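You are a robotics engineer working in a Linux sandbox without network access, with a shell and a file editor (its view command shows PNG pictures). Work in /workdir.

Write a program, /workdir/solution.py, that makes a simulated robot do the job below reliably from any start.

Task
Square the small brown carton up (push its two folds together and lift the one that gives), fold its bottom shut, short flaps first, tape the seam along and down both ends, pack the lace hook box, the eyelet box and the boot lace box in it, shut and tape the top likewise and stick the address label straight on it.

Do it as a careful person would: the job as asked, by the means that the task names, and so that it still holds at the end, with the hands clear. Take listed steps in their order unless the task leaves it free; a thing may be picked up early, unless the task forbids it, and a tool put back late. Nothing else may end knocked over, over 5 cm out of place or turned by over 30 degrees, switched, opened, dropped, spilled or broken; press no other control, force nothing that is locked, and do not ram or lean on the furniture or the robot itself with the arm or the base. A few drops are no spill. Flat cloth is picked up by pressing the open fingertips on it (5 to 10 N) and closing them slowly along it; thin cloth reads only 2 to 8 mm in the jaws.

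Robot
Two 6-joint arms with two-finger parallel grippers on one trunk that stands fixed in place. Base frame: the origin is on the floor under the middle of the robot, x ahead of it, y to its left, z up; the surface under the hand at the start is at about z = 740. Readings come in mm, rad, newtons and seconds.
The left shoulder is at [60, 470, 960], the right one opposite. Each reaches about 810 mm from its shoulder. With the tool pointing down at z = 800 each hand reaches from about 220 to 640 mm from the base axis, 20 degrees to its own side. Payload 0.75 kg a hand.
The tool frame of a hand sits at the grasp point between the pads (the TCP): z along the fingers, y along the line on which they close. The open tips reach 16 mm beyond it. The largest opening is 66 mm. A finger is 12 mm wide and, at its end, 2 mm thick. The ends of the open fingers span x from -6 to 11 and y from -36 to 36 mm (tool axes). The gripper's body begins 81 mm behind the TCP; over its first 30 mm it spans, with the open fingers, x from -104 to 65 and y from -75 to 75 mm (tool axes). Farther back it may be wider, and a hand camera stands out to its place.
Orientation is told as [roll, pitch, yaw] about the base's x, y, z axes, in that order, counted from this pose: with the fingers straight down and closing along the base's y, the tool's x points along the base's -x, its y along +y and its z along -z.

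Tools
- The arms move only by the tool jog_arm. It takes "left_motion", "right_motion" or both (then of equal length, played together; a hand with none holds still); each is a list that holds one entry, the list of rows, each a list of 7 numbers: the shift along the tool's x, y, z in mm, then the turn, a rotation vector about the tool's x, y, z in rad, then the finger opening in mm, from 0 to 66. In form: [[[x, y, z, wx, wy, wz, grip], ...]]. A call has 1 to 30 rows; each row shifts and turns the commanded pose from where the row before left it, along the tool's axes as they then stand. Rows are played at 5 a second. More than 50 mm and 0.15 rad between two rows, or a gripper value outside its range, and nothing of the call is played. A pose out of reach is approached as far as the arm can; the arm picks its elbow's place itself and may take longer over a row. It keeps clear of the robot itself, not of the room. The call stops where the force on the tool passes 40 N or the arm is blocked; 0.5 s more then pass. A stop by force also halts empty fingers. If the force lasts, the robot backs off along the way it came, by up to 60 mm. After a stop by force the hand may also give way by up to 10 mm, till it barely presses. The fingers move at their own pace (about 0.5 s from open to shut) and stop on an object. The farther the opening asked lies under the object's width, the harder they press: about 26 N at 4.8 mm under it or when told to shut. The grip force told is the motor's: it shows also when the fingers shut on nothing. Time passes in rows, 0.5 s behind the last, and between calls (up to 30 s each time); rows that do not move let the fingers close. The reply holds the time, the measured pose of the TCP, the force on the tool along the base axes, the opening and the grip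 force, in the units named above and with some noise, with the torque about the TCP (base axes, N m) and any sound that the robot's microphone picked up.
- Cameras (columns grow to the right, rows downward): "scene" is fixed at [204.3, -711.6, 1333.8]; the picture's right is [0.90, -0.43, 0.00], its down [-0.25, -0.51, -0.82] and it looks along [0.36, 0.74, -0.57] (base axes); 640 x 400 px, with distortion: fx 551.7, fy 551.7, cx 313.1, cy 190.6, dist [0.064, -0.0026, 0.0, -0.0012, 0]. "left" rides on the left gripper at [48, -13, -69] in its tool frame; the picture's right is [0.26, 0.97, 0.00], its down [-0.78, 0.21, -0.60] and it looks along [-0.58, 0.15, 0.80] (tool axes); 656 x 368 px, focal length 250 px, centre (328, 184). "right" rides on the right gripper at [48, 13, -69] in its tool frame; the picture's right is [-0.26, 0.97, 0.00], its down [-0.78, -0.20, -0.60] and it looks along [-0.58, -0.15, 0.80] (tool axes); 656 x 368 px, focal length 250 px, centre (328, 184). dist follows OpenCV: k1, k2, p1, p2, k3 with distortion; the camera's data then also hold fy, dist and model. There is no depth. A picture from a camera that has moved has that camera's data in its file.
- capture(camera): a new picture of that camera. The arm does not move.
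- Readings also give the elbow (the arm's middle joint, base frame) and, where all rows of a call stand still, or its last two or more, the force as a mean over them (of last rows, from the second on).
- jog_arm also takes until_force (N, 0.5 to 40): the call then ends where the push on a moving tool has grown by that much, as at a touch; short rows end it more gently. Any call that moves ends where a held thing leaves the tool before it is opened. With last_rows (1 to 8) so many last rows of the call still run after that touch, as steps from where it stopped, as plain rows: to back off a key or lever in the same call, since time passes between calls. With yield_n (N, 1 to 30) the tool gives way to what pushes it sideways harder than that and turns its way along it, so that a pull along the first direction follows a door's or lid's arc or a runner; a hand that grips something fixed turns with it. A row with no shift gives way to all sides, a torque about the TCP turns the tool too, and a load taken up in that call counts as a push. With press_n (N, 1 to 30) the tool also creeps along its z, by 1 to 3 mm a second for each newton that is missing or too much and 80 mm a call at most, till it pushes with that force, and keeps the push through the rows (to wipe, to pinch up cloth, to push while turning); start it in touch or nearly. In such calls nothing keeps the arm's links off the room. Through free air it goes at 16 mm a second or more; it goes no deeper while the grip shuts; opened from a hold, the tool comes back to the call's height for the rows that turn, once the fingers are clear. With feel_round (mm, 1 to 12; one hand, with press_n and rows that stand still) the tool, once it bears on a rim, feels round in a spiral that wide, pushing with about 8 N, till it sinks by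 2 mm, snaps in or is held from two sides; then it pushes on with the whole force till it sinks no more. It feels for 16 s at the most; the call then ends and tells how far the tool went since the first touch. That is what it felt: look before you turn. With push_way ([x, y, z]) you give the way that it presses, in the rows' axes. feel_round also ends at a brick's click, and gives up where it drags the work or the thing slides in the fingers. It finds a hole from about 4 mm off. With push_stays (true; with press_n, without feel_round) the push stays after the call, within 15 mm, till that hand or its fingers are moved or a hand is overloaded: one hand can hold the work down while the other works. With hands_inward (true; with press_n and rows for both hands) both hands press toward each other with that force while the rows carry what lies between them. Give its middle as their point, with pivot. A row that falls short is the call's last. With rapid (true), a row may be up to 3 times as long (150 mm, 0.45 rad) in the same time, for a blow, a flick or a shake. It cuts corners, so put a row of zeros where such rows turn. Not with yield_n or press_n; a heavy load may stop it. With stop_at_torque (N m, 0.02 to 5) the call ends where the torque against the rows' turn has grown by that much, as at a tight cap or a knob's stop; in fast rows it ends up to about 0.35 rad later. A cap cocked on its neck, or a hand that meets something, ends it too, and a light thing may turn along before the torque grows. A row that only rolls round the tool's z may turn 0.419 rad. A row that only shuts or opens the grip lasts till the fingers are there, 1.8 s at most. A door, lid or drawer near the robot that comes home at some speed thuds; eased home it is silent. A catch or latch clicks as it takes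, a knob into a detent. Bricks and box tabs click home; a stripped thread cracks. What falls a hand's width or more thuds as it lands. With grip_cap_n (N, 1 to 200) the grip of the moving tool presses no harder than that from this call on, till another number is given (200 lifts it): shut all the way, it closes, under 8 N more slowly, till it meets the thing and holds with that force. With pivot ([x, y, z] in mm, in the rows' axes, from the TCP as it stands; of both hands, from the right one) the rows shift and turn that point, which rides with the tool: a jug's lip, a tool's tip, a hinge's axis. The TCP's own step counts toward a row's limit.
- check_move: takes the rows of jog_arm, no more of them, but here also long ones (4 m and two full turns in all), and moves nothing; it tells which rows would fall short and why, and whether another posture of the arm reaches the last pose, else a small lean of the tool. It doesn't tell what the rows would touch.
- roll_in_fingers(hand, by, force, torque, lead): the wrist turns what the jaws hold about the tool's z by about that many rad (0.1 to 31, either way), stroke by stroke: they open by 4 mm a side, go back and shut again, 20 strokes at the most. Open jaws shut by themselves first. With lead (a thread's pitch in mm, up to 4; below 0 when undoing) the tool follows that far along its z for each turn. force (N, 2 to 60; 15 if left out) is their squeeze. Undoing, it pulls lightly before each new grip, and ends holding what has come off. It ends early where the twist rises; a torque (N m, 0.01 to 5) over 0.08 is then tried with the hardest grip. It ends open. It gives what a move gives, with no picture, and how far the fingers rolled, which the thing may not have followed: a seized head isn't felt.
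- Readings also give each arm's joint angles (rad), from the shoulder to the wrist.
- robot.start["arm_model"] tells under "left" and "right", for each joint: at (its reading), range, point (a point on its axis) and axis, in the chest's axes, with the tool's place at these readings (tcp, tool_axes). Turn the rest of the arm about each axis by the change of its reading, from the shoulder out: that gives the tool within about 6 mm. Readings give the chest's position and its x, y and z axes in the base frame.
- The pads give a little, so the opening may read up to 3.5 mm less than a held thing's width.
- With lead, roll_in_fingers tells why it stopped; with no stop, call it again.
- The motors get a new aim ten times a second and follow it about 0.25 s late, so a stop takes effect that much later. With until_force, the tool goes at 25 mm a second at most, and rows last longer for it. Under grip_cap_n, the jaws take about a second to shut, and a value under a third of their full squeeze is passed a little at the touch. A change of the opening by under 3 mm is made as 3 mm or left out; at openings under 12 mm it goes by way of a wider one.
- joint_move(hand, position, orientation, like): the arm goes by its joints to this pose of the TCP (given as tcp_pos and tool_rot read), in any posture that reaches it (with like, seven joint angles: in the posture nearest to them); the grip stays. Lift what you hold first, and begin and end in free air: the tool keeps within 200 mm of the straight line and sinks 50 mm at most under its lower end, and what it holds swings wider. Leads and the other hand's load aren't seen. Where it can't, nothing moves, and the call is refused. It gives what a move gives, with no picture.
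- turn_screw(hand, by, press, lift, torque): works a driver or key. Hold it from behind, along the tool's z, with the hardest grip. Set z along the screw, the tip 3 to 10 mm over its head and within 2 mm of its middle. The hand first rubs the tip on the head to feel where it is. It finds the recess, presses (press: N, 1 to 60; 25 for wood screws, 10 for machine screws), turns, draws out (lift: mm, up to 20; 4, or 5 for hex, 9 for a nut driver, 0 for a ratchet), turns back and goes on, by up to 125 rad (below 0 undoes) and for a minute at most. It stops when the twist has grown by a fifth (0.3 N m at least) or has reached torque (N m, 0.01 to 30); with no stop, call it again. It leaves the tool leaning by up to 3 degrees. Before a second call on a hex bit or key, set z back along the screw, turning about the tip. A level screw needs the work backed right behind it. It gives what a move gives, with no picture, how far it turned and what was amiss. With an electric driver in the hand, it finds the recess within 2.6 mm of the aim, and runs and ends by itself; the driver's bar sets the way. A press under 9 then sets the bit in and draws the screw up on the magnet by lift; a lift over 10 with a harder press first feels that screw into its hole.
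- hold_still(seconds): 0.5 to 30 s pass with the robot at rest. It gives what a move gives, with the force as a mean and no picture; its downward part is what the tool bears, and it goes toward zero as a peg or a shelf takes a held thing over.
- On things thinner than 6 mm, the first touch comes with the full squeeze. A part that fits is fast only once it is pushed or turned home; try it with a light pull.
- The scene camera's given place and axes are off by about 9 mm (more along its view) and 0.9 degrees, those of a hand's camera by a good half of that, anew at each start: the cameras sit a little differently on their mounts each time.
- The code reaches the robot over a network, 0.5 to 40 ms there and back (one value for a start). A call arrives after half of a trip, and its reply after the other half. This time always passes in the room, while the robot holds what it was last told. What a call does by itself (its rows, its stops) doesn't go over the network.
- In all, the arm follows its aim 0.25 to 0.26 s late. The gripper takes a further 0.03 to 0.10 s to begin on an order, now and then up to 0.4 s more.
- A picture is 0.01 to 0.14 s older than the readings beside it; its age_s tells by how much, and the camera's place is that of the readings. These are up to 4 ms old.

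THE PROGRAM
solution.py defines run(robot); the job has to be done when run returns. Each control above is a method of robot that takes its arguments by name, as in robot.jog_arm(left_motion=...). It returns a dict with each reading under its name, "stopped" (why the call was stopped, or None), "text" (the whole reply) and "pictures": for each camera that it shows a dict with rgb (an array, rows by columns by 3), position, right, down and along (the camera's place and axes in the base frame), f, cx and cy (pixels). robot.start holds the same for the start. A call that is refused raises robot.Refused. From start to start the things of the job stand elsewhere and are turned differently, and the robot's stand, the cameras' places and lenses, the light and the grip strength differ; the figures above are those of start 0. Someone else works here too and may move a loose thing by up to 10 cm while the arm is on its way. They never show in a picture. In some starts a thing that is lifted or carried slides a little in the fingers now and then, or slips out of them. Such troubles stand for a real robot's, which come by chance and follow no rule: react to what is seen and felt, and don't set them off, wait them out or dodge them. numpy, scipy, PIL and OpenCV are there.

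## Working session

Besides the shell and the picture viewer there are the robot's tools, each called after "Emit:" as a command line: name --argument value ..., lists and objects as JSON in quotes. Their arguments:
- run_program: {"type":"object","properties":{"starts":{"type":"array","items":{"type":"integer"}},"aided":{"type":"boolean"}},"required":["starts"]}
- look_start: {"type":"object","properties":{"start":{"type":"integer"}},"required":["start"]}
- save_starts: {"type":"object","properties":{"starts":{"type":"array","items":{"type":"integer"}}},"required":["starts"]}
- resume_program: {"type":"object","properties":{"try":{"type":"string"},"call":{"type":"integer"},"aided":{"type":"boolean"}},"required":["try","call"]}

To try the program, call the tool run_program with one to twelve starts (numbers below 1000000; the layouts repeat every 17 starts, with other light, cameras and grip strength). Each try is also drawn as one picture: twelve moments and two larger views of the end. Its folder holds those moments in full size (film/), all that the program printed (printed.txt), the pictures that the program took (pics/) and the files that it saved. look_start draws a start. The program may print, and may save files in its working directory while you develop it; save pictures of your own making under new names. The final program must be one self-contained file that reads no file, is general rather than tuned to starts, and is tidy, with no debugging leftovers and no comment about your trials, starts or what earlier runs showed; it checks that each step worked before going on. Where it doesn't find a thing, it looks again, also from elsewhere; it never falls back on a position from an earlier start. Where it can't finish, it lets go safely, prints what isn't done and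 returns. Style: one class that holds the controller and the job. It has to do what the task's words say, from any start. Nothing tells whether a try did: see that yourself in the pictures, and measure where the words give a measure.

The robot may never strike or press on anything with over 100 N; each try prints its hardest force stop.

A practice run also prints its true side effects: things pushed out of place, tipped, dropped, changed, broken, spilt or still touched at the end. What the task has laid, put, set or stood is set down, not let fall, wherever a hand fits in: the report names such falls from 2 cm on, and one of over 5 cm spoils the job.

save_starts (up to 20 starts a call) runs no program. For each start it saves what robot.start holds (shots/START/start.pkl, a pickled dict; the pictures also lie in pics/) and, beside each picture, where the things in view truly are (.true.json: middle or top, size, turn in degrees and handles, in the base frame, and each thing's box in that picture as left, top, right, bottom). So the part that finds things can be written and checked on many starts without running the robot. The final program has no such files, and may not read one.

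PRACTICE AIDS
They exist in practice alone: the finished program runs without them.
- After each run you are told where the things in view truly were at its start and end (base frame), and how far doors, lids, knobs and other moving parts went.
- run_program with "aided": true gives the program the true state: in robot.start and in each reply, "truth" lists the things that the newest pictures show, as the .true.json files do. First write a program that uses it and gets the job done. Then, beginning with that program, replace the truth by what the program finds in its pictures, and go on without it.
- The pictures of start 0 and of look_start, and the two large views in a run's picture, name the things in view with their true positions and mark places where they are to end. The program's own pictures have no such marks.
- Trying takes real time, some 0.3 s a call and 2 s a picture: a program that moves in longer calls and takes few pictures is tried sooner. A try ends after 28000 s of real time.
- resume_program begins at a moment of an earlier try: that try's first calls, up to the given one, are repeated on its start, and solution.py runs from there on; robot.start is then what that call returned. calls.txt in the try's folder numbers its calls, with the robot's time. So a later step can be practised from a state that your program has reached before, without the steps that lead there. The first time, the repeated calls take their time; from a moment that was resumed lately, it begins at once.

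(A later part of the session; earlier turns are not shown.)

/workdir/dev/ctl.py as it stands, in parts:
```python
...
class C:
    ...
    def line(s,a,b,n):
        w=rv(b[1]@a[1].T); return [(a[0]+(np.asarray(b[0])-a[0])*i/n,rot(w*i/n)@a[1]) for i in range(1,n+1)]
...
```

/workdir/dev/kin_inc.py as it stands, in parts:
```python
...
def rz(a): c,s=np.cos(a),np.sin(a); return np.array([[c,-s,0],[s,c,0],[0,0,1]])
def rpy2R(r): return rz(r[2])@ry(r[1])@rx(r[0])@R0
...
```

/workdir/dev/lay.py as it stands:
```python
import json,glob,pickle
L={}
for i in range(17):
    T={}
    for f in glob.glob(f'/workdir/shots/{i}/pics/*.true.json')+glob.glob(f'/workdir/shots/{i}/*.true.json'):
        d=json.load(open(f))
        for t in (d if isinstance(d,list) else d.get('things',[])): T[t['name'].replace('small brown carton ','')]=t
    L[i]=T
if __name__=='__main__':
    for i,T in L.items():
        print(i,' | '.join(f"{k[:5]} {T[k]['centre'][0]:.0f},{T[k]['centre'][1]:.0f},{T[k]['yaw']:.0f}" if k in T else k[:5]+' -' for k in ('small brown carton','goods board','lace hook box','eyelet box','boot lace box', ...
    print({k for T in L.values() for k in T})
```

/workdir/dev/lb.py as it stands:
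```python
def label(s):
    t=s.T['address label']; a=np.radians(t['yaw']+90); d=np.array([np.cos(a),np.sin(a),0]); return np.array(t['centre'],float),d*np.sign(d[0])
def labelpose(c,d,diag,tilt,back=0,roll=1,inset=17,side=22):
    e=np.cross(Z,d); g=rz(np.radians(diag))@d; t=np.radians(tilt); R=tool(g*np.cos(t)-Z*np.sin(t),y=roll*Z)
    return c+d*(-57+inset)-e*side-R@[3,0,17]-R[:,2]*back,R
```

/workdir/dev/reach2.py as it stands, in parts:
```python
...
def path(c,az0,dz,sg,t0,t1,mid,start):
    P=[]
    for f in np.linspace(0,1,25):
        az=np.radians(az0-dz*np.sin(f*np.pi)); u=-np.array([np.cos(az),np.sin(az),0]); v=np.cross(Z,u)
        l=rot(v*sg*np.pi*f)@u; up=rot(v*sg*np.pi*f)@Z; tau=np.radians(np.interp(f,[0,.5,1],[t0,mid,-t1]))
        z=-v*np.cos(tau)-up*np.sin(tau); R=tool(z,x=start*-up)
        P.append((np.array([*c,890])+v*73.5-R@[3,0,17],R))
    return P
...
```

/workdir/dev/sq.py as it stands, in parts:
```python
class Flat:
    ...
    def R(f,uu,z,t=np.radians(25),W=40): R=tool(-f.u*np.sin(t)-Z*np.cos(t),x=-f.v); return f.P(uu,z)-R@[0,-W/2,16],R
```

View /workdir/tmp/v.png

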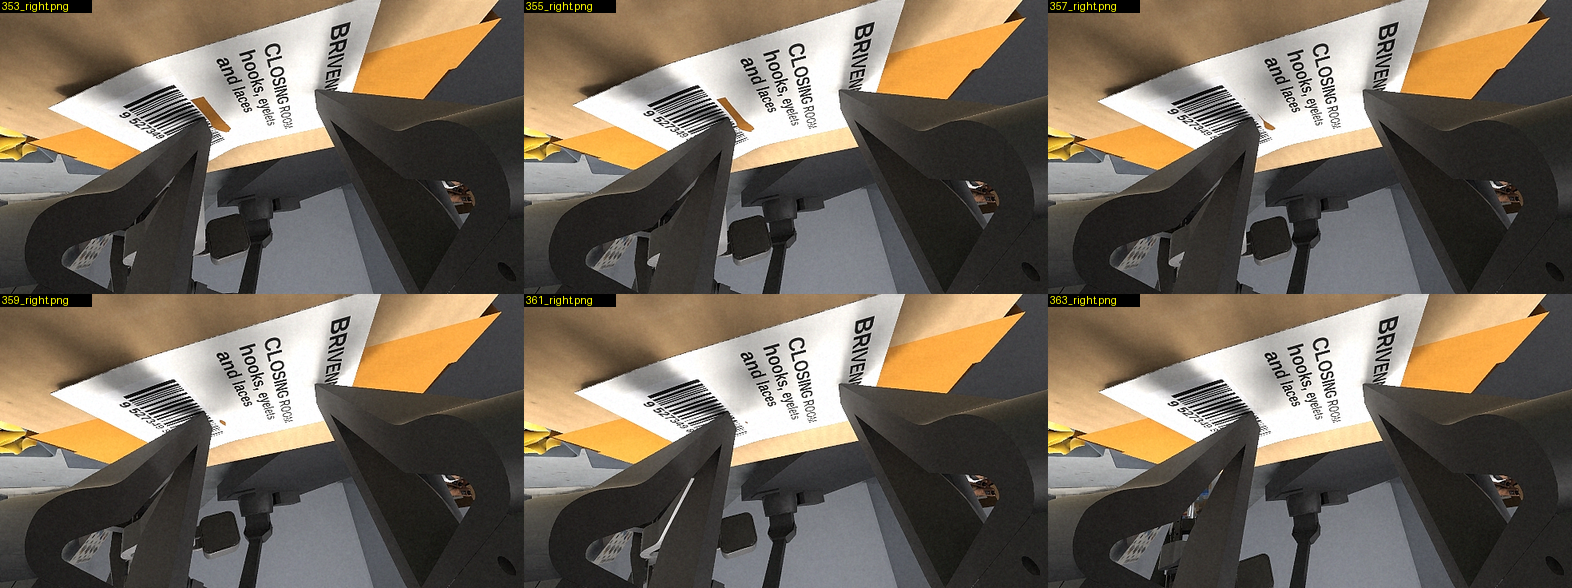

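```bash
cd /workdir
cat dev/cal.py; echo ------; cat dev/cal2.py; echo -----; cat dev/e3.py 2>/dev/null | head -40; cat dev/sheet.py
```

```text
import pickle,sys,numpy as np,cv2
sys.path.insert(0,'dev')
from kin import *
from an3 import flat_pts
from scipy.optimize import least_squares
from scipy.ndimage import map_coordinates
np.set_printoptions(precision=1,suppress=True,linewidth=200)
def camT(pic): return np.array(pic['position']),np.c_[pic['right'],pic['down'],pic['along']]
def proj(pic,x,P):
    c,R=camT(pic); R=Rot.from_rotvec(x[3:]).as_matrix()@R; d=(P-c-x[:3])@R
    return d[:,:2]/d[:,2:]*pic['f']+[pic['cx'],pic['cy']]
# outline (ccw in u,v), z top and bottom
SEG=[((-99,-117),(38,-117),751,740),((43,-121),(238,-121),752,740),((239,-120),(239,-52),752,742),((242,-48),(242,48),752,742),((239,52),(239,120),752,742),((238,121),(43,121),752,740),((38,117),(-99,117),751,740),((-99,116),(-99,52),748,740),((-101,48),(-101,-48),748,740),((-99,-52),(-99,-116),748,740)]
def fit(pic,W):
    rgb=cv2.GaussianBlur(pic['rgb'].astype(np.float32),(0,0),0.8)+4
    a=np.log(rgb[...,0]/rgb[...,1]); b=np.log(rgb[...,2]/rgb[...,1]); V=rgb.max(2)
    mat=(a<-0.12)&(b<0)&(V>60); a0=np.median(a[mat]); 
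    s=np.clip((a-a0)/0.5,0,1); ok=((V>65)).astype(np.float32)
    dark=np.log(V)
    x=np.zeros(6)
    for rng in (45,30,20,10,6,4,3):
        P=[];N=[];U=[]
        for A,B,zt,zb in SEG:
            A=np.array(A,float);B=np.array(B,float); n=int(np.linalg.norm(B-A)/5); t=np.linspace(0.04,0.96,n)[:,None]; q=A+(B-A)*t; d=(B-A)/np.linalg.norm(B-A); o=np.array([d[1],-d[0]])
            Pt=W(np.c_[q,np.full(n,zt)]); ow=W([[*o,0]])[0]-W([[0,0,0]])[0]
            if ow@(pic['position']+x[:3]-Pt[n//2])>0: 
                if ow@(pic['position']+x[:3]-Pt[n//2])>60: continue
            u=proj(pic,x,Pt); tg=proj(pic,x,W(np.c_[q+d,np.full(n,zt)]))-u; nn=np.c_[tg[:,1],-tg[:,0]]; nn/=np.linalg.norm(nn,axis=1)[:,None]
            nn*=np.sign(((proj(pic,x,Pt+ow)-u)*nn).sum(1))[:,None]
            k=np.arange(-rng-3,rng+3.1,0.5); G=u[:,None]+nn[:,None]*k[None,:,None]
            S=map_coordinates(s,[G[...,1],G[...,0]],order=1,cval=np.nan); O=map_coordinates(ok,[G[...,1],G[...,0]],order=1,cval=0)
            g=np.nan_to_num((S[:,:-8]-S[:,8:])*(O[:,:-8]*O[:,8:]*O[:,4:-4]>0.99)); g2=np.nan_to_num(S[:,2:-6]-S[:,6:-2])*(g>0.4)+g*0.3; j=g2.argmax(1); good=g[np.arange(n),j]>0.55
            P+=list(Pt[good]);N+=list(nn[good]);U+=list((u+nn*k[j+4][:,None])[good])
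        for sg in (1,-1):
            q=np.c_[np.full(12,41.),sg*np.linspace(56,112,12)]; Pt=W(np.c_[q,np.full(12,751)]); u=proj(pic,x,Pt); tg=u[-1]-u[0]; nn=np.tile([tg[1],-tg[0]]/np.linalg.norm(tg),(12,1))
            k=np.arange(-rng-5,rng+5.1,0.5); G=u[:,None]+nn[:,None]*k[None,:,None]; S=map_coordinates(dark,[G[...,1],G[...,0]],order=1,cval=np.nan)
            g=np.nan_to_num(np.minimum(S[:,:-20],S[:,20:])-(S[:,10:-10]+S[:,8:-12]+S[:,12:-8])/3); j=g.argmax(1); good=g[np.arange(12),j]>0.35
            P+=list(Pt[good]);N+=list(nn[good]);U+=list((u+nn*k[j+10][:,None])[good])
        for v,u0,u1,z in ((50,-95,35,750),(-50,-95,35,750),(50,46,235,752),(-50,46,235,752)):
            if rng>6: break
            q=np.c_[np.linspace(u0,u1,25),np.full(25,v*1.)]; Pt=W(np.c_[q,np.full(25,z)]); u=proj(pic,x,Pt); tg=u[-1]-u[0]; nn=np.tile([tg[1],-tg[0]]/np.linalg.norm(tg),(25,1))
            k=np.arange(-rng-5,rng+5.1,0.5); G=u[:,None]+nn[:,None]*k[None,:,None]; S=map_coordinates(dark,[G[...,1],G[...,0]],order=1,cval=np.nan)
            g=np.nan_to_num(np.minimum(S[:,:-20],S[:,20:])-(S[:,10:-10]+S[:,8:-12]+S[:,12:-8])/3); j=g.argmax(1); good=(g[np.arange(25),j]>0.04)&(S[np.arange(25),j+10]>4.4)
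            P+=list(Pt[good]);N+=list(nn[good]);U+=list((u+nn*k[j+10][:,None])[good])
        if len(P)<20: return None
        P,N,U=map(np.array,(P,N,U))
        r=least_squares(lambda y:np.r_[((proj(pic,y,P)-U)*N).sum(1)/max(1,rng/6),y[:3]/(15 if rng<15 else 3),y[3:]/0.1],x,loss='cauchy'); x=r.x
    return x,P,N,U,r
if __name__=='__main__':
  out={}
  for st in (11,7,5):
    D=pickle.load(open(f'runs/005_start{st}/log.pkl','rb')); T={t['name']:t for t in D['truth']}; W=flat_pts(T); ims=[]; out[st]=[]
    for l in [l for l in D['log'] if l.get('cam') in SG]:
        f=fit(l['pic'],W)
        if f is None: continue
        x,P,N,U,r=f; res=r.fun[:len(P)]; inl=np.abs(res)<1.5
        out[st].append(dict(h=l['cam'],pic={k:v for k,v in l['pic'].items() if k!='rgb'},last=l['last'],x=x,P=P[inl],N=N[inl],U=U[inl],frac=inl.mean()))
        im=l['pic']['rgb'].copy()
        for p,i in zip(proj(l['pic'],x,P),inl): cv2.circle(im,(int(p[0]),int(p[1])),1,(0,0,255) if i else (255,0,0),-1)
        ims.append(im)
    print(st,[(len(o['P']),round(o['frac'],2)) for o in out[st]])
    ims=ims[0:44:5]
    if st==11: cv2.imwrite('tmp/v.png',np.vstack([np.hstack(ims[i:i+3]) for i in (0,3,6)])[...,::-1])
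  pickle.dump(out,open('tmp/cal.pkl','wb'))
  for o in out[11]:
    h=o['h']; p,R=np.array(o['last'][h+'_tcp_pos']),rpy2R(o['last'][h+'_tool_rot']); x=o['x']; c=o['pic']['position']
    dt=c+x[:3]+Rot.from_rotvec(x[3:]).apply(p-c)-p
    print(h[0],len(o['P']),'dTCP',dt,'rot base',np.degrees(x[3:]),'tool',R.T@np.degrees(x[3:]),np.round(q6(o['last'][h+'_joint angles']),1))
------
import pickle,sys,numpy as np
sys.path.insert(0,'dev')
from kin import *
from scipy.optimize import least_squares
np.set_printoptions(precision=2,suppress=True,linewidth=200)
out=pickle.load(open('tmp/cal.pkl','rb'))
def grav(h,q):
    P,R,a,p=chain(h,q); S,E,W=p[0],p[2],p[3]
    ms=[(0.8,(S+E)/2,1),(0.35,E+(W-E)*0.4,2),(0.4,E+(W-E)*0.85,3),(0.75,W+R[:,2]*85-R[:,0]*12,5)]
    return np.array([sum(a[j]@np.cross((c-p[j])/1000,[0,0,-9.81*m]) for m,c,k in ms if j<=k) for j in range(6)])
def run(O,mode):
    h=O[0]['h']
    for o in O:
        o['q']=ik(h,o['last'][h+'_tcp_pos'],rpy2R(o['last'][h+'_tool_rot']),q6(o['last'][h+'_joint angles'])); o['g']=grav(h,o['q'])
        if o['q'] is None: print('none')
        p,R=fk(h,o['q']); o['c']=R.T@(o['pic']['position']-p); o['Rc']=R.T@np.c_[o['pic']['right'],o['pic']['down'],o['pic']['along']]
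    def res(x,split=False):
        r=[]
        for o in O:
            dq=x[:6]+x[12:18]*o['g']+x[18:24]*np.tanh(o['g']/0.1)+x[24:30]*np.sin(o['q'])+x[30:36]*np.cos(o['q'])
            p,R=fk(h,o['q']+dq); c=p+R@(o['c']+x[6:9]*300); Rc=R@Rot.from_rotvec(x[9:12]).as_matrix()@o['Rc']
            P=o['P'][::3]; m=P.mean(0); P=P+np.cross([0,0,x[36]],P-[400,-170,0])+x[37:40]*300+np.cross([x[40],x[41],0],P-[400,-170,750])
            d=(P-c)@Rc; u=d[:,:2]/d[:,2:]*o['pic']['f']+[328,184]; r.append(((u-o['U'][::3])*o['N'][::3]).sum(1))
        if split: return r
        return np.r_[np.concatenate(r)/2,x/sig]
    sig=np.r_[[.1]*6,[.02]*3,[.01]*3,[.05 if 'g' in mode else 1e-6]*6,[.03 if 'b' in mode else 1e-6]*6,[.03 if 's' in mode else 1e-6]*12,.005,.002,.002,.002,[1e-6]*2]
    r=least_squares(res,np.zeros(42),loss='cauchy',x_scale=sig,max_nfev=25); x=r.x
    rm=np.array([np.sqrt(np.mean(v**2)) for v in res(x,True)])
    print(' ',mode,'median rms %.2f'%np.median(rm),'off',np.degrees(x[:6]),'cam',x[6:9]*300,np.degrees(x[9:12]))
    if 'g' in mode: print('     comp deg/Nm',np.degrees(x[12:18]))
    if 'b' in mode: print('     backl',np.degrees(x[18:24]))
    if 's' in mode: print('     sin',np.degrees(x[24:30]),'cos',np.degrees(x[30:36]))
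    if mode=='gb': print('     ',rm.round(1))
for st in out:
    for h in SG:
        O=[o for o in out[st] if o['h']==h and np.abs(o['x'][:3]).max()<40][:22]
        print(st,h,len(O))
        for mode in ('-','g','gb'): run(O,mode)
-----
def job(robot,box):
    s=C(robot,5); box.append(s)
    def look(at,frm,x):
        z=unit(np.subtract(at,frm)); R=tool(z,x=x)@ry(0.63); 
        s.swing(right=(np.array(frm)-R@[48,13,-69],R)); s.cap('right')
    s.swing(right=([430,-520,900],deg(0,0,0))); s.cap('right','scene'); print(s.T.get('red tape gun'))
    for p,r in (([520,-530,860],(0,10,0)),([420,-530,850],(0,20,0)),([330,-530,850],(0,20,0)),([540,-620,830],(35,10,0)),([540,-460,840],(-30,10,0)),([560,-530,840],(0,0,90)),([540,-560,830],(0,25,-90)),([430,-560,830],(0,0,-90)),([430,-500,840],(0,0,90))):
        try: s.swing(right=(p,deg(*r))); s.cap('right')
        except RuntimeError as e: print(e)
import sys,glob
from PIL import Image, ImageDraw
def sheet(files,out,cols=3,scale=1.0,crop=None):
    ims=[Image.open(f).convert('RGB') for f in files]
    if crop: ims=[im.crop(crop) for im in ims]
    ims=[im.resize((int(im.width*scale),int(im.height*scale)),Image.LANCZOS) for im in ims]
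    w=max(i.width for i in ims);h=max(i.height for i in ims)
    rows=(len(ims)+cols-1)//cols
    W=Image.new('RGB',(w*min(cols,len(ims)),h*rows))
    for j,(im,f) in enumerate(zip(ims,files)):
        d=ImageDraw.Draw(im); t=f.split('/')[-1]; d.rectangle([0,0,7*len(t),12],fill=(0,0,0)); d.text((2,0),t,fill=(255,255,0))
        W.paste(im,((j%cols)*w,(j//cols)*h))
    W.save(out)
if __name__=='__main__':
    import argparse
    a=argparse.ArgumentParser(); a.add_argument('files',nargs='+'); a.add_argument('-c',type=int,default=3); a.add_argument('-s',type=float,default=1.0); a.add_argument('-o',default='/workdir/tmp/v.png'); a.add_argument('--crop',type=int,nargs=4)
    a=a.parse_args(); sheet(a.files,a.o,a.c,a.s,a.crop)
```

```bash
cd /workdir; python3 dev/sheet.py $(for i in 0 1 2 3 4 5 6 7 8 9 10 11 12 13 14 15 16; do ls shots/$i/pics/*right.png; done) -c 4 -s 0.6
```

```text
(no output)
```

View /workdir/tmp/v.png

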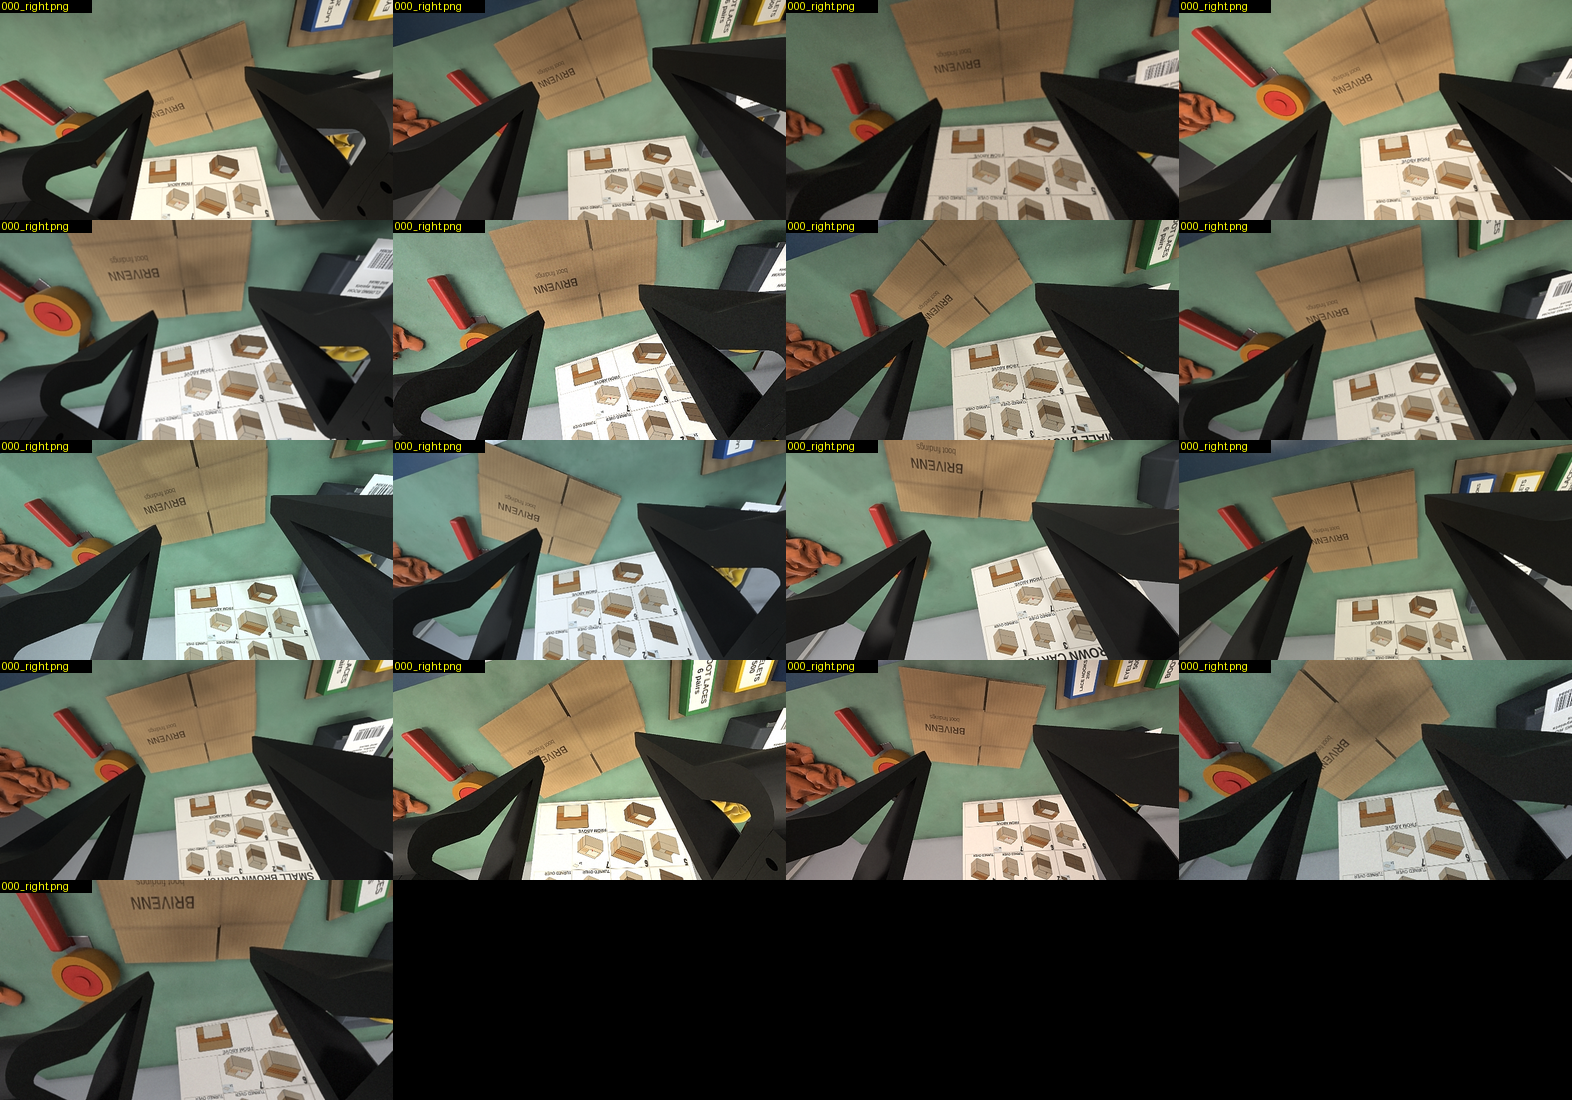

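```bash
cd /workdir; cat dev/e7.py; cat dev/e6.py; python3 - <<'EOF'
import pickle
for i in range(17):
    S=pickle.load(open(f'shots/{i}/start.pkl','rb')); o=[]
    import numpy as np,sys; sys.path.insert(0,'dev'); from kin_inc import *
    for h in ('left','right'):
        p=S['pictures'][h]; R=rpy2R(S[h+'_tool_rot']); c=R.T@(np.array(p['position'])-S[h+'_tcp_pos']); a=R.T@p['along']
        o.append(f"{c.round()} {a.round(2)} f{p['f']:.0f} {p['rgb'].shape[:2]} {'dist' in p}")
    print(i,*o,np.round(S['left_tcp_pos']),np.round(S['right_tcp_pos']))
EOF
```

```text
def job(robot,box):
    s=C(robot,state='/workdir/runs/023_start5/a.pkl'); box.append(s)
    f=Flat(s); u,v=f.u,f.v; S=f.P(0,112)
    def both(S,th,tau,d):
        Rb=rot(-u*th); l=-Rb@v
        return dict(left=squeeze('left',S,-u,l,tau,d),right=squeeze('right',S,u,-l,tau,d))
    t0=np.radians(30)
    T=both(S+Z*90,0,t0,130)
    s.swing(**T,grip=dict(left=50,right=50)); s.move(**both(S,0,t0,115)); s.settle('left','right'); s.err('left'); s.err('right')
    s.move(**both(S,0,t0,94),step=7); s.err('left'); s.err('right'); s.cap('scene'); s.angles()
    P={'left':[],'right':[]}
    for i in range(1,4):
        for h,p in both(S+Z*8*i,0,t0,94).items(): P[h].append(p)
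    s.play(P); s.err('left'); s.err('right'); s.cap('scene'); s.angles()
    for a,b in ((0,45),(45,90)):
        P={'left':[],'right':[]}
        for th in np.radians(np.linspace(a,b,10)[1:]):
            Sn=f.P(0,120*np.sin(th)+112*np.cos(th)+24,25*th/1.57)
            for h,p in both(Sn,th,t0*(1-th/1.571),94).items(): P[h].append(p)
        s.play(P); s.err('left'); s.err('right'); s.cap('scene'); s.angles()
    Sn=f.P(0,121,25); s.move(**both(Sn,np.pi/2,0,94),step=6); s.err('left'); s.err('right'); s.cap('scene'); s.angles()
    s.move(**both(Sn,np.pi/2,0,125),step=8); s.move(**both(Sn+Z*130,np.pi/2,0,160)); s.cap('scene'); s.angles(); show(s); s.save('a')
def job(robot,box):
    s=C(robot,5); box.append(s)
    c=s.T['small brown carton']; a=np.radians(c['yaw']); u=np.array([np.cos(a),np.sin(a),0]); v=np.cross(Z,u); o=np.array([*c['centre'][:2],740.])
    def P(uu,z,vv=0): return o+u*uu+v*vv+Z*z
    s.swing(right=(P(240,150,-50),deg(0,0,0)),left=(P(-100,150,-50),deg(-20,0,0)))
    for h,uu,sg in (('right',240,1),('left',-100,-1)):
        for zt,y,d in ((v*0.55-Z,u,(sg*4,18,-135)),(-u*sg*.7-Z,v*sg,(sg*25,18,-50))):
            R=tool(zt,y=y)
            if R[2,0]>0: R=R@rz(np.pi)
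            try:
                s.swing(**{h:(P(uu+d[0],d[1]+60,d[2]),R)}); s.move(**{h:(P(uu+d[0],d[1]+6,d[2]),R)}); s.cap(h); s.move(**{h:(P(uu+d[0],d[1]+80,d[2]),R)})
            except RuntimeError as e: print(e)
0 [ 49. -12. -68.] [-0.58  0.15  0.8 ] f250 (368, 656) False [ 49.  13. -69.] [-0.58 -0.15  0.8 ] f250 (368, 656) False [411. 230. 995.] [350. -48. 998.]
1 [ 48. -12. -69.] [-0.58  0.15  0.8 ] f250 (368, 656) False [ 48.  13. -69.] [-0.58 -0.15  0.8 ] f250 (368, 656) False [ 327.  133. 1004.] [ 311. -170. 1072.]
2 [ 48. -14. -69.] [-0.58  0.15  0.8 ] f250 (368, 656) False [ 48.  12. -69.] [-0.58 -0.15  0.8 ] f250 (368, 656) False [333. 122. 980.] [ 373. -190. 1015.]
3 [ 47. -13. -69.] [-0.58  0.15  0.8 ] f250 (368, 656) False [ 47.  13. -69.] [-0.58 -0.15  0.8 ] f250 (368, 656) False [ 344.   84. 1011.] [ 367. -318. 1026.]
4 [ 48. -14. -69.] [-0.57  0.15  0.8 ] f250 (368, 656) False [ 48.  12. -69.] [-0.58 -0.15  0.8 ] f250 (368, 656) False [345.  81. 996.] [ 376. -184.  999.]
5 [ 49. -12. -69.] [-0.58  0.15  0.8 ] f250 (368, 656) False [ 49.  13. -69.] [-0.58 -0.15  0.8 ] f250 (368, 656) False [ 264.  120. 1076.] [ 365. -205. 1038.]
6 [ 49. -13. -69.] [-0.58  0.15  0.8 ] f250 (368, 656) False [ 48.  12. -69.] [-0.58 -0.15  0.8 ] f250 (368, 656) False [338. 106. 976.] [ 314. -163. 1058.]
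7 [ 49. -13. -69.] [-0.58  0.15  0.8 ] f250 (368, 656) False [ 48.  12. -69.] [-0.58 -0.15  0.8 ] f250 (368, 656) False [ 340.  243. 1079.] [ 348.  -68. 1000.]
8 [ 48. -11. -69.] [-0.58  0.15  0.8 ] f250 (368, 656) False [ 48.  13. -69.] [-0.58 -0.15  0.8 ] f250 (368, 656) False [ 354.  223. 1034.] [ 332. -123. 1042.]
9 [ 47. -14. -68.] [-0.58  0.15  0.8 ] f250 (368, 656) False [ 47.  12. -69.] [-0.58 -0.15  0.8 ] f250 (368, 656) False [388. 156. 982.] [ 329. -132. 1054.]
10 [ 47. -13. -69.] [-0.58  0.15  0.8 ] f250 (368, 656) False [ 47.  12. -69.] [-0.58 -0.15  0.8 ] f250 (368, 656) False [333. 121. 998.] [ 356. -220. 1050.]
11 [ 47. -14. -69.] [-0.58  0.15  0.8 ] f250 (368, 656) False [ 48.  12. -69.] [-0.58 -0.15  0.8 ] f250 (368, 656) False [ 412.  262. 1011.] [ 281.  -73. 1048.]
12 [ 48. -12. -69.] [-0.58  0.15  0.8 ] f250 (368, 656) False [ 48.  13. -69.] [-0.58 -0.15  0.8 ] f250 (368, 656) False [ 333.  120. 1007.] [ 351. -228. 1067.]
13 [ 49. -12. -69.] [-0.58  0.15  0.8 ] f250 (368, 656) False [ 49.  13. -69.] [-0.58 -0.15  0.8 ] f250 (368, 656) False [ 362.  210. 1028.] [ 333. -121. 1006.]
14 [ 48. -14. -69.] [-0.58  0.15  0.8 ] f250 (368, 656) False [ 48.  12. -69.] [-0.58 -0.15  0.8 ] f250 (368, 656) False [ 274.   95. 1056.] [ 304. -183. 1078.]
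15 [ 47. -13. -69.] [-0.58  0.15  0.8 ] f250 (368, 656) False [ 47.  13. -69.] [-0.58 -0.15  0.8 ] f250 (368, 656) False [392. 148. 977.] [ 426. -220.  973.]
16 [ 48. -14. -68.] [-0.58  0.15  0.8 ] f250 (368, 656) False [ 47.  12. -69.] [-0.58 -0.15  0.8 ] f250 (368, 656) False [350.  54. 998.] [ 419. -337.  977.]
```

```bash
cd /workdir; cat > tmp/t.py <<'EOF'
import pickle,numpy as np,cv2
out=[]; tot=np.zeros((300,400,3)); cnt=np.zeros((300,400))
for i in range(17):
    S=pickle.load(open(f'shots/{i}/start.pkl','rb')); o=[]
    for h in ('left','right'):
        rgb=cv2.GaussianBlur(S['pictures'][h]['rgb'].astype(np.float32),(0,0),1)+4
        a=np.log(rgb[...,0]/rgb[...,1]); b=np.log(rgb[...,2]/rgb[...,1]); V=rgb.max(2)
        m=(a<-0.1)&(b<0.05)&(V>60); a0,b0=np.median(a[m]),np.median(b[m])
        c=(a>a0+.3)&(b<b0-.1)&(V>80); 
        o.append(f'mat {a0:.2f} {b0:.2f} V{np.median(V[m]):.0f} card {np.median(a[c])-a0:.2f} {np.median(b[c])-b0:.2f} V{np.median(V[c]):.0f}')
        k=V>50; x=np.clip(((a-a0)[k]+1.5)*100,0,399).astype(int); y=np.clip((-(b-b0)[k]+1.2)*100,0,299).astype(int)
        np.add.at(cnt,(y,x),1); np.add.at(tot,(y,x),rgb[k]/V[k][:,None]*255)
    print(i,o,S['chest position'])
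im=tot/np.maximum(cnt,1)[...,None]*np.clip(np.log(cnt+1)/np.log(300),0,1)[...,None]
im=cv2.resize(im.astype(np.uint8),None,fx=2.5,fy=2.5,interpolation=0)
for v in np.arange(-1.5,2.5,.5): x=int((v+1.5)*250); cv2.line(im,(x,0),(x,750),(70,70,70)); cv2.putText(im,f'{v}',(x+2,12),0,.45,(255,255,255))
for v in np.arange(-1.5,1.2,.5): y=int((1.2-v)*250); cv2.line(im,(0,y),(1000,y),(70,70,70)); cv2.putText(im,f'{v}',(2,y-2),0,.45,(255,255,255))
cv2.imwrite('tmp/v.png',im[...,::-1])
EOF
python3 tmp/t.py
```

```text
0 ['mat -0.25 -0.15 V119 card 0.41 -0.18 V151', 'mat -0.19 -0.20 V136 card 0.41 -0.17 V166'] [0.0, 0.0, 959.9]
1 ['mat -0.18 -0.21 V129 card 0.42 -0.17 V157', 'mat -0.19 -0.20 V129 card 0.44 -0.17 V140'] [-0.1, 0.1, 960.1]
2 ['mat -0.20 -0.19 V104 card 0.42 -0.18 V117', 'mat -0.17 -0.21 V110 card 0.43 -0.17 V118'] [-0.0, 0.0, 960.1]
3 ['mat -0.21 -0.19 V143 card 0.41 -0.18 V164', 'mat -0.17 -0.23 V152 card 0.42 -0.17 V173'] [-0.0, 0.2, 960.0]
4 ['mat -0.26 -0.13 V103 card 0.43 -0.17 V146', 'mat -0.24 -0.12 V136 card 0.44 -0.17 V143'] [-0.1, -0.1, 959.9]
5 ['mat -0.19 -0.14 V124 card 0.40 -0.17 V173', 'mat -0.21 -0.15 V163 card 0.42 -0.17 V171'] [-0.1, -0.1, 959.8]
6 ['mat -0.29 -0.14 V125 card 0.42 -0.16 V138', 'mat -0.22 -0.18 V123 card 0.44 -0.17 V133'] [-0.1, -0.2, 960.0]
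7 ['mat -0.21 -0.20 V131 card 0.42 -0.17 V157', 'mat -0.20 -0.18 V124 card 0.43 -0.17 V141'] [-0.2, -0.0, 960.1]
8 ['mat -0.23 -0.18 V140 card 0.41 -0.18 V178', 'mat -0.30 -0.15 V157 card 0.41 -0.17 V149'] [-0.2, -0.0, 960.3]
9 ['mat -0.23 -0.15 V146 card 0.41 -0.18 V178', 'mat -0.28 -0.09 V143 card 0.41 -0.18 V152'] [0.1, 0.1, 960.0]
10 ['mat -0.22 -0.17 V113 card 0.43 -0.17 V166', 'mat -0.20 -0.17 V151 card 0.42 -0.17 V162'] [0.0, -0.1, 960.1]
11 ['mat -0.19 -0.17 V120 card 0.42 -0.17 V156', 'mat -0.20 -0.21 V118 card 0.43 -0.17 V147'] [0.0, -0.0, 960.0]
12 ['mat -0.20 -0.17 V117 card 0.43 -0.17 V149', 'mat -0.22 -0.17 V136 card 0.44 -0.17 V150'] [0.2, -0.0, 960.1]
13 ['mat -0.17 -0.22 V126 card 0.40 -0.18 V174', 'mat -0.18 -0.22 V159 card 0.40 -0.18 V175'] [0.0, -0.1, 960.2]
14 ['mat -0.24 -0.13 V118 card 0.42 -0.17 V148', 'mat -0.15 -0.19 V135 card 0.43 -0.17 V152'] [-0.1, -0.1, 960.1]
15 ['mat -0.25 -0.14 V142 card 0.41 -0.18 V159', 'mat -0.26 -0.13 V131 card 0.43 -0.17 V138'] [-0.1, 0.0, 960.0]
16 ['mat -0.21 -0.13 V150 card 0.41 -0.18 V171', 'mat -0.22 -0.14 V129 card 0.43 -0.17 V136'] [-0.1, 0.0, 959.9]
```

View /workdir/tmp/v.png

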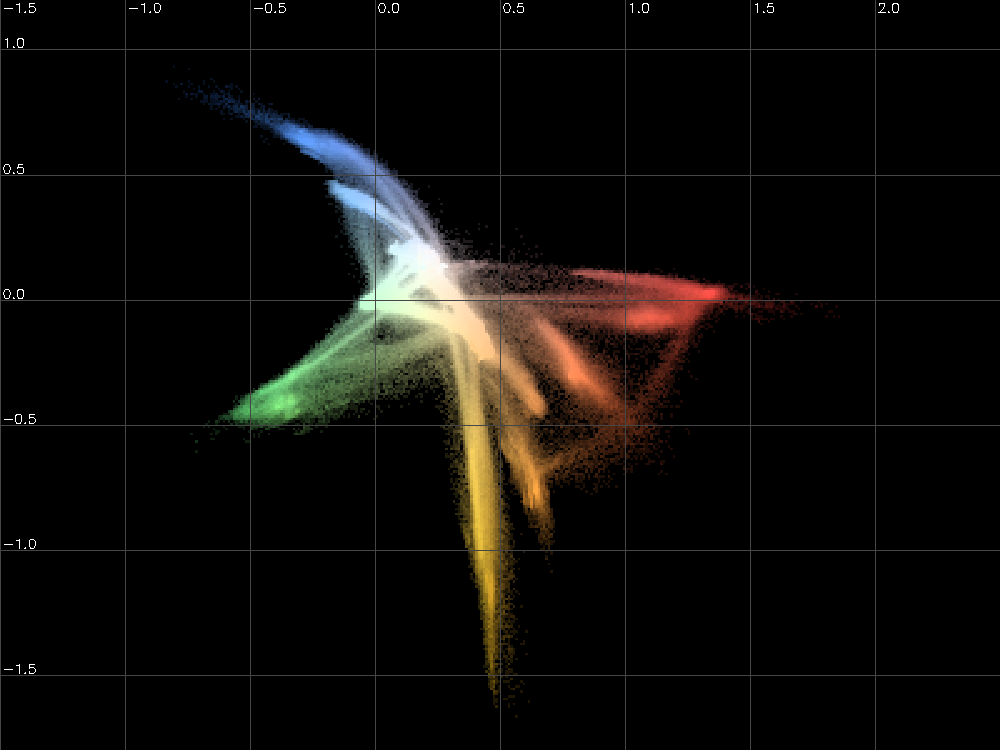

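```bash
cd /workdir; python3 - <<'EOF'
import sys,numpy as np; sys.path.insert(0,'dev')
from lay import L
from kin_inc import *
T=L[11]; c=T['small brown carton']; R=rz(np.radians(c['yaw']))
for k,t in T.items():
    if 'flap' in k or 'wall' in k or k=='small brown carton': print(k,(R.T@(np.array(t['centre'])-[*c['centre'][:2],740])).round(),t['size'],t.get('now'),None if 'pivot' not in t else (R.T@(np.array(t['pivot'])-[*c['centre'][:2],740])).round())
print({L[i]['small brown carton']['centre'][2] for i in L})
import pickle
S=pickle.load(open('shots/3/start.pkl','rb')); print(S.keys()); print(S['pictures']['left'].keys()); print(S['arm_model']['left'])
EOF
```

```text
small brown carton [0. 0. 2.] [200.0, 101.0, 4.0] None NoneTraceback (most recent call last):
  File "<stdin>", line 6, in <module>
KeyError: 'size'
```

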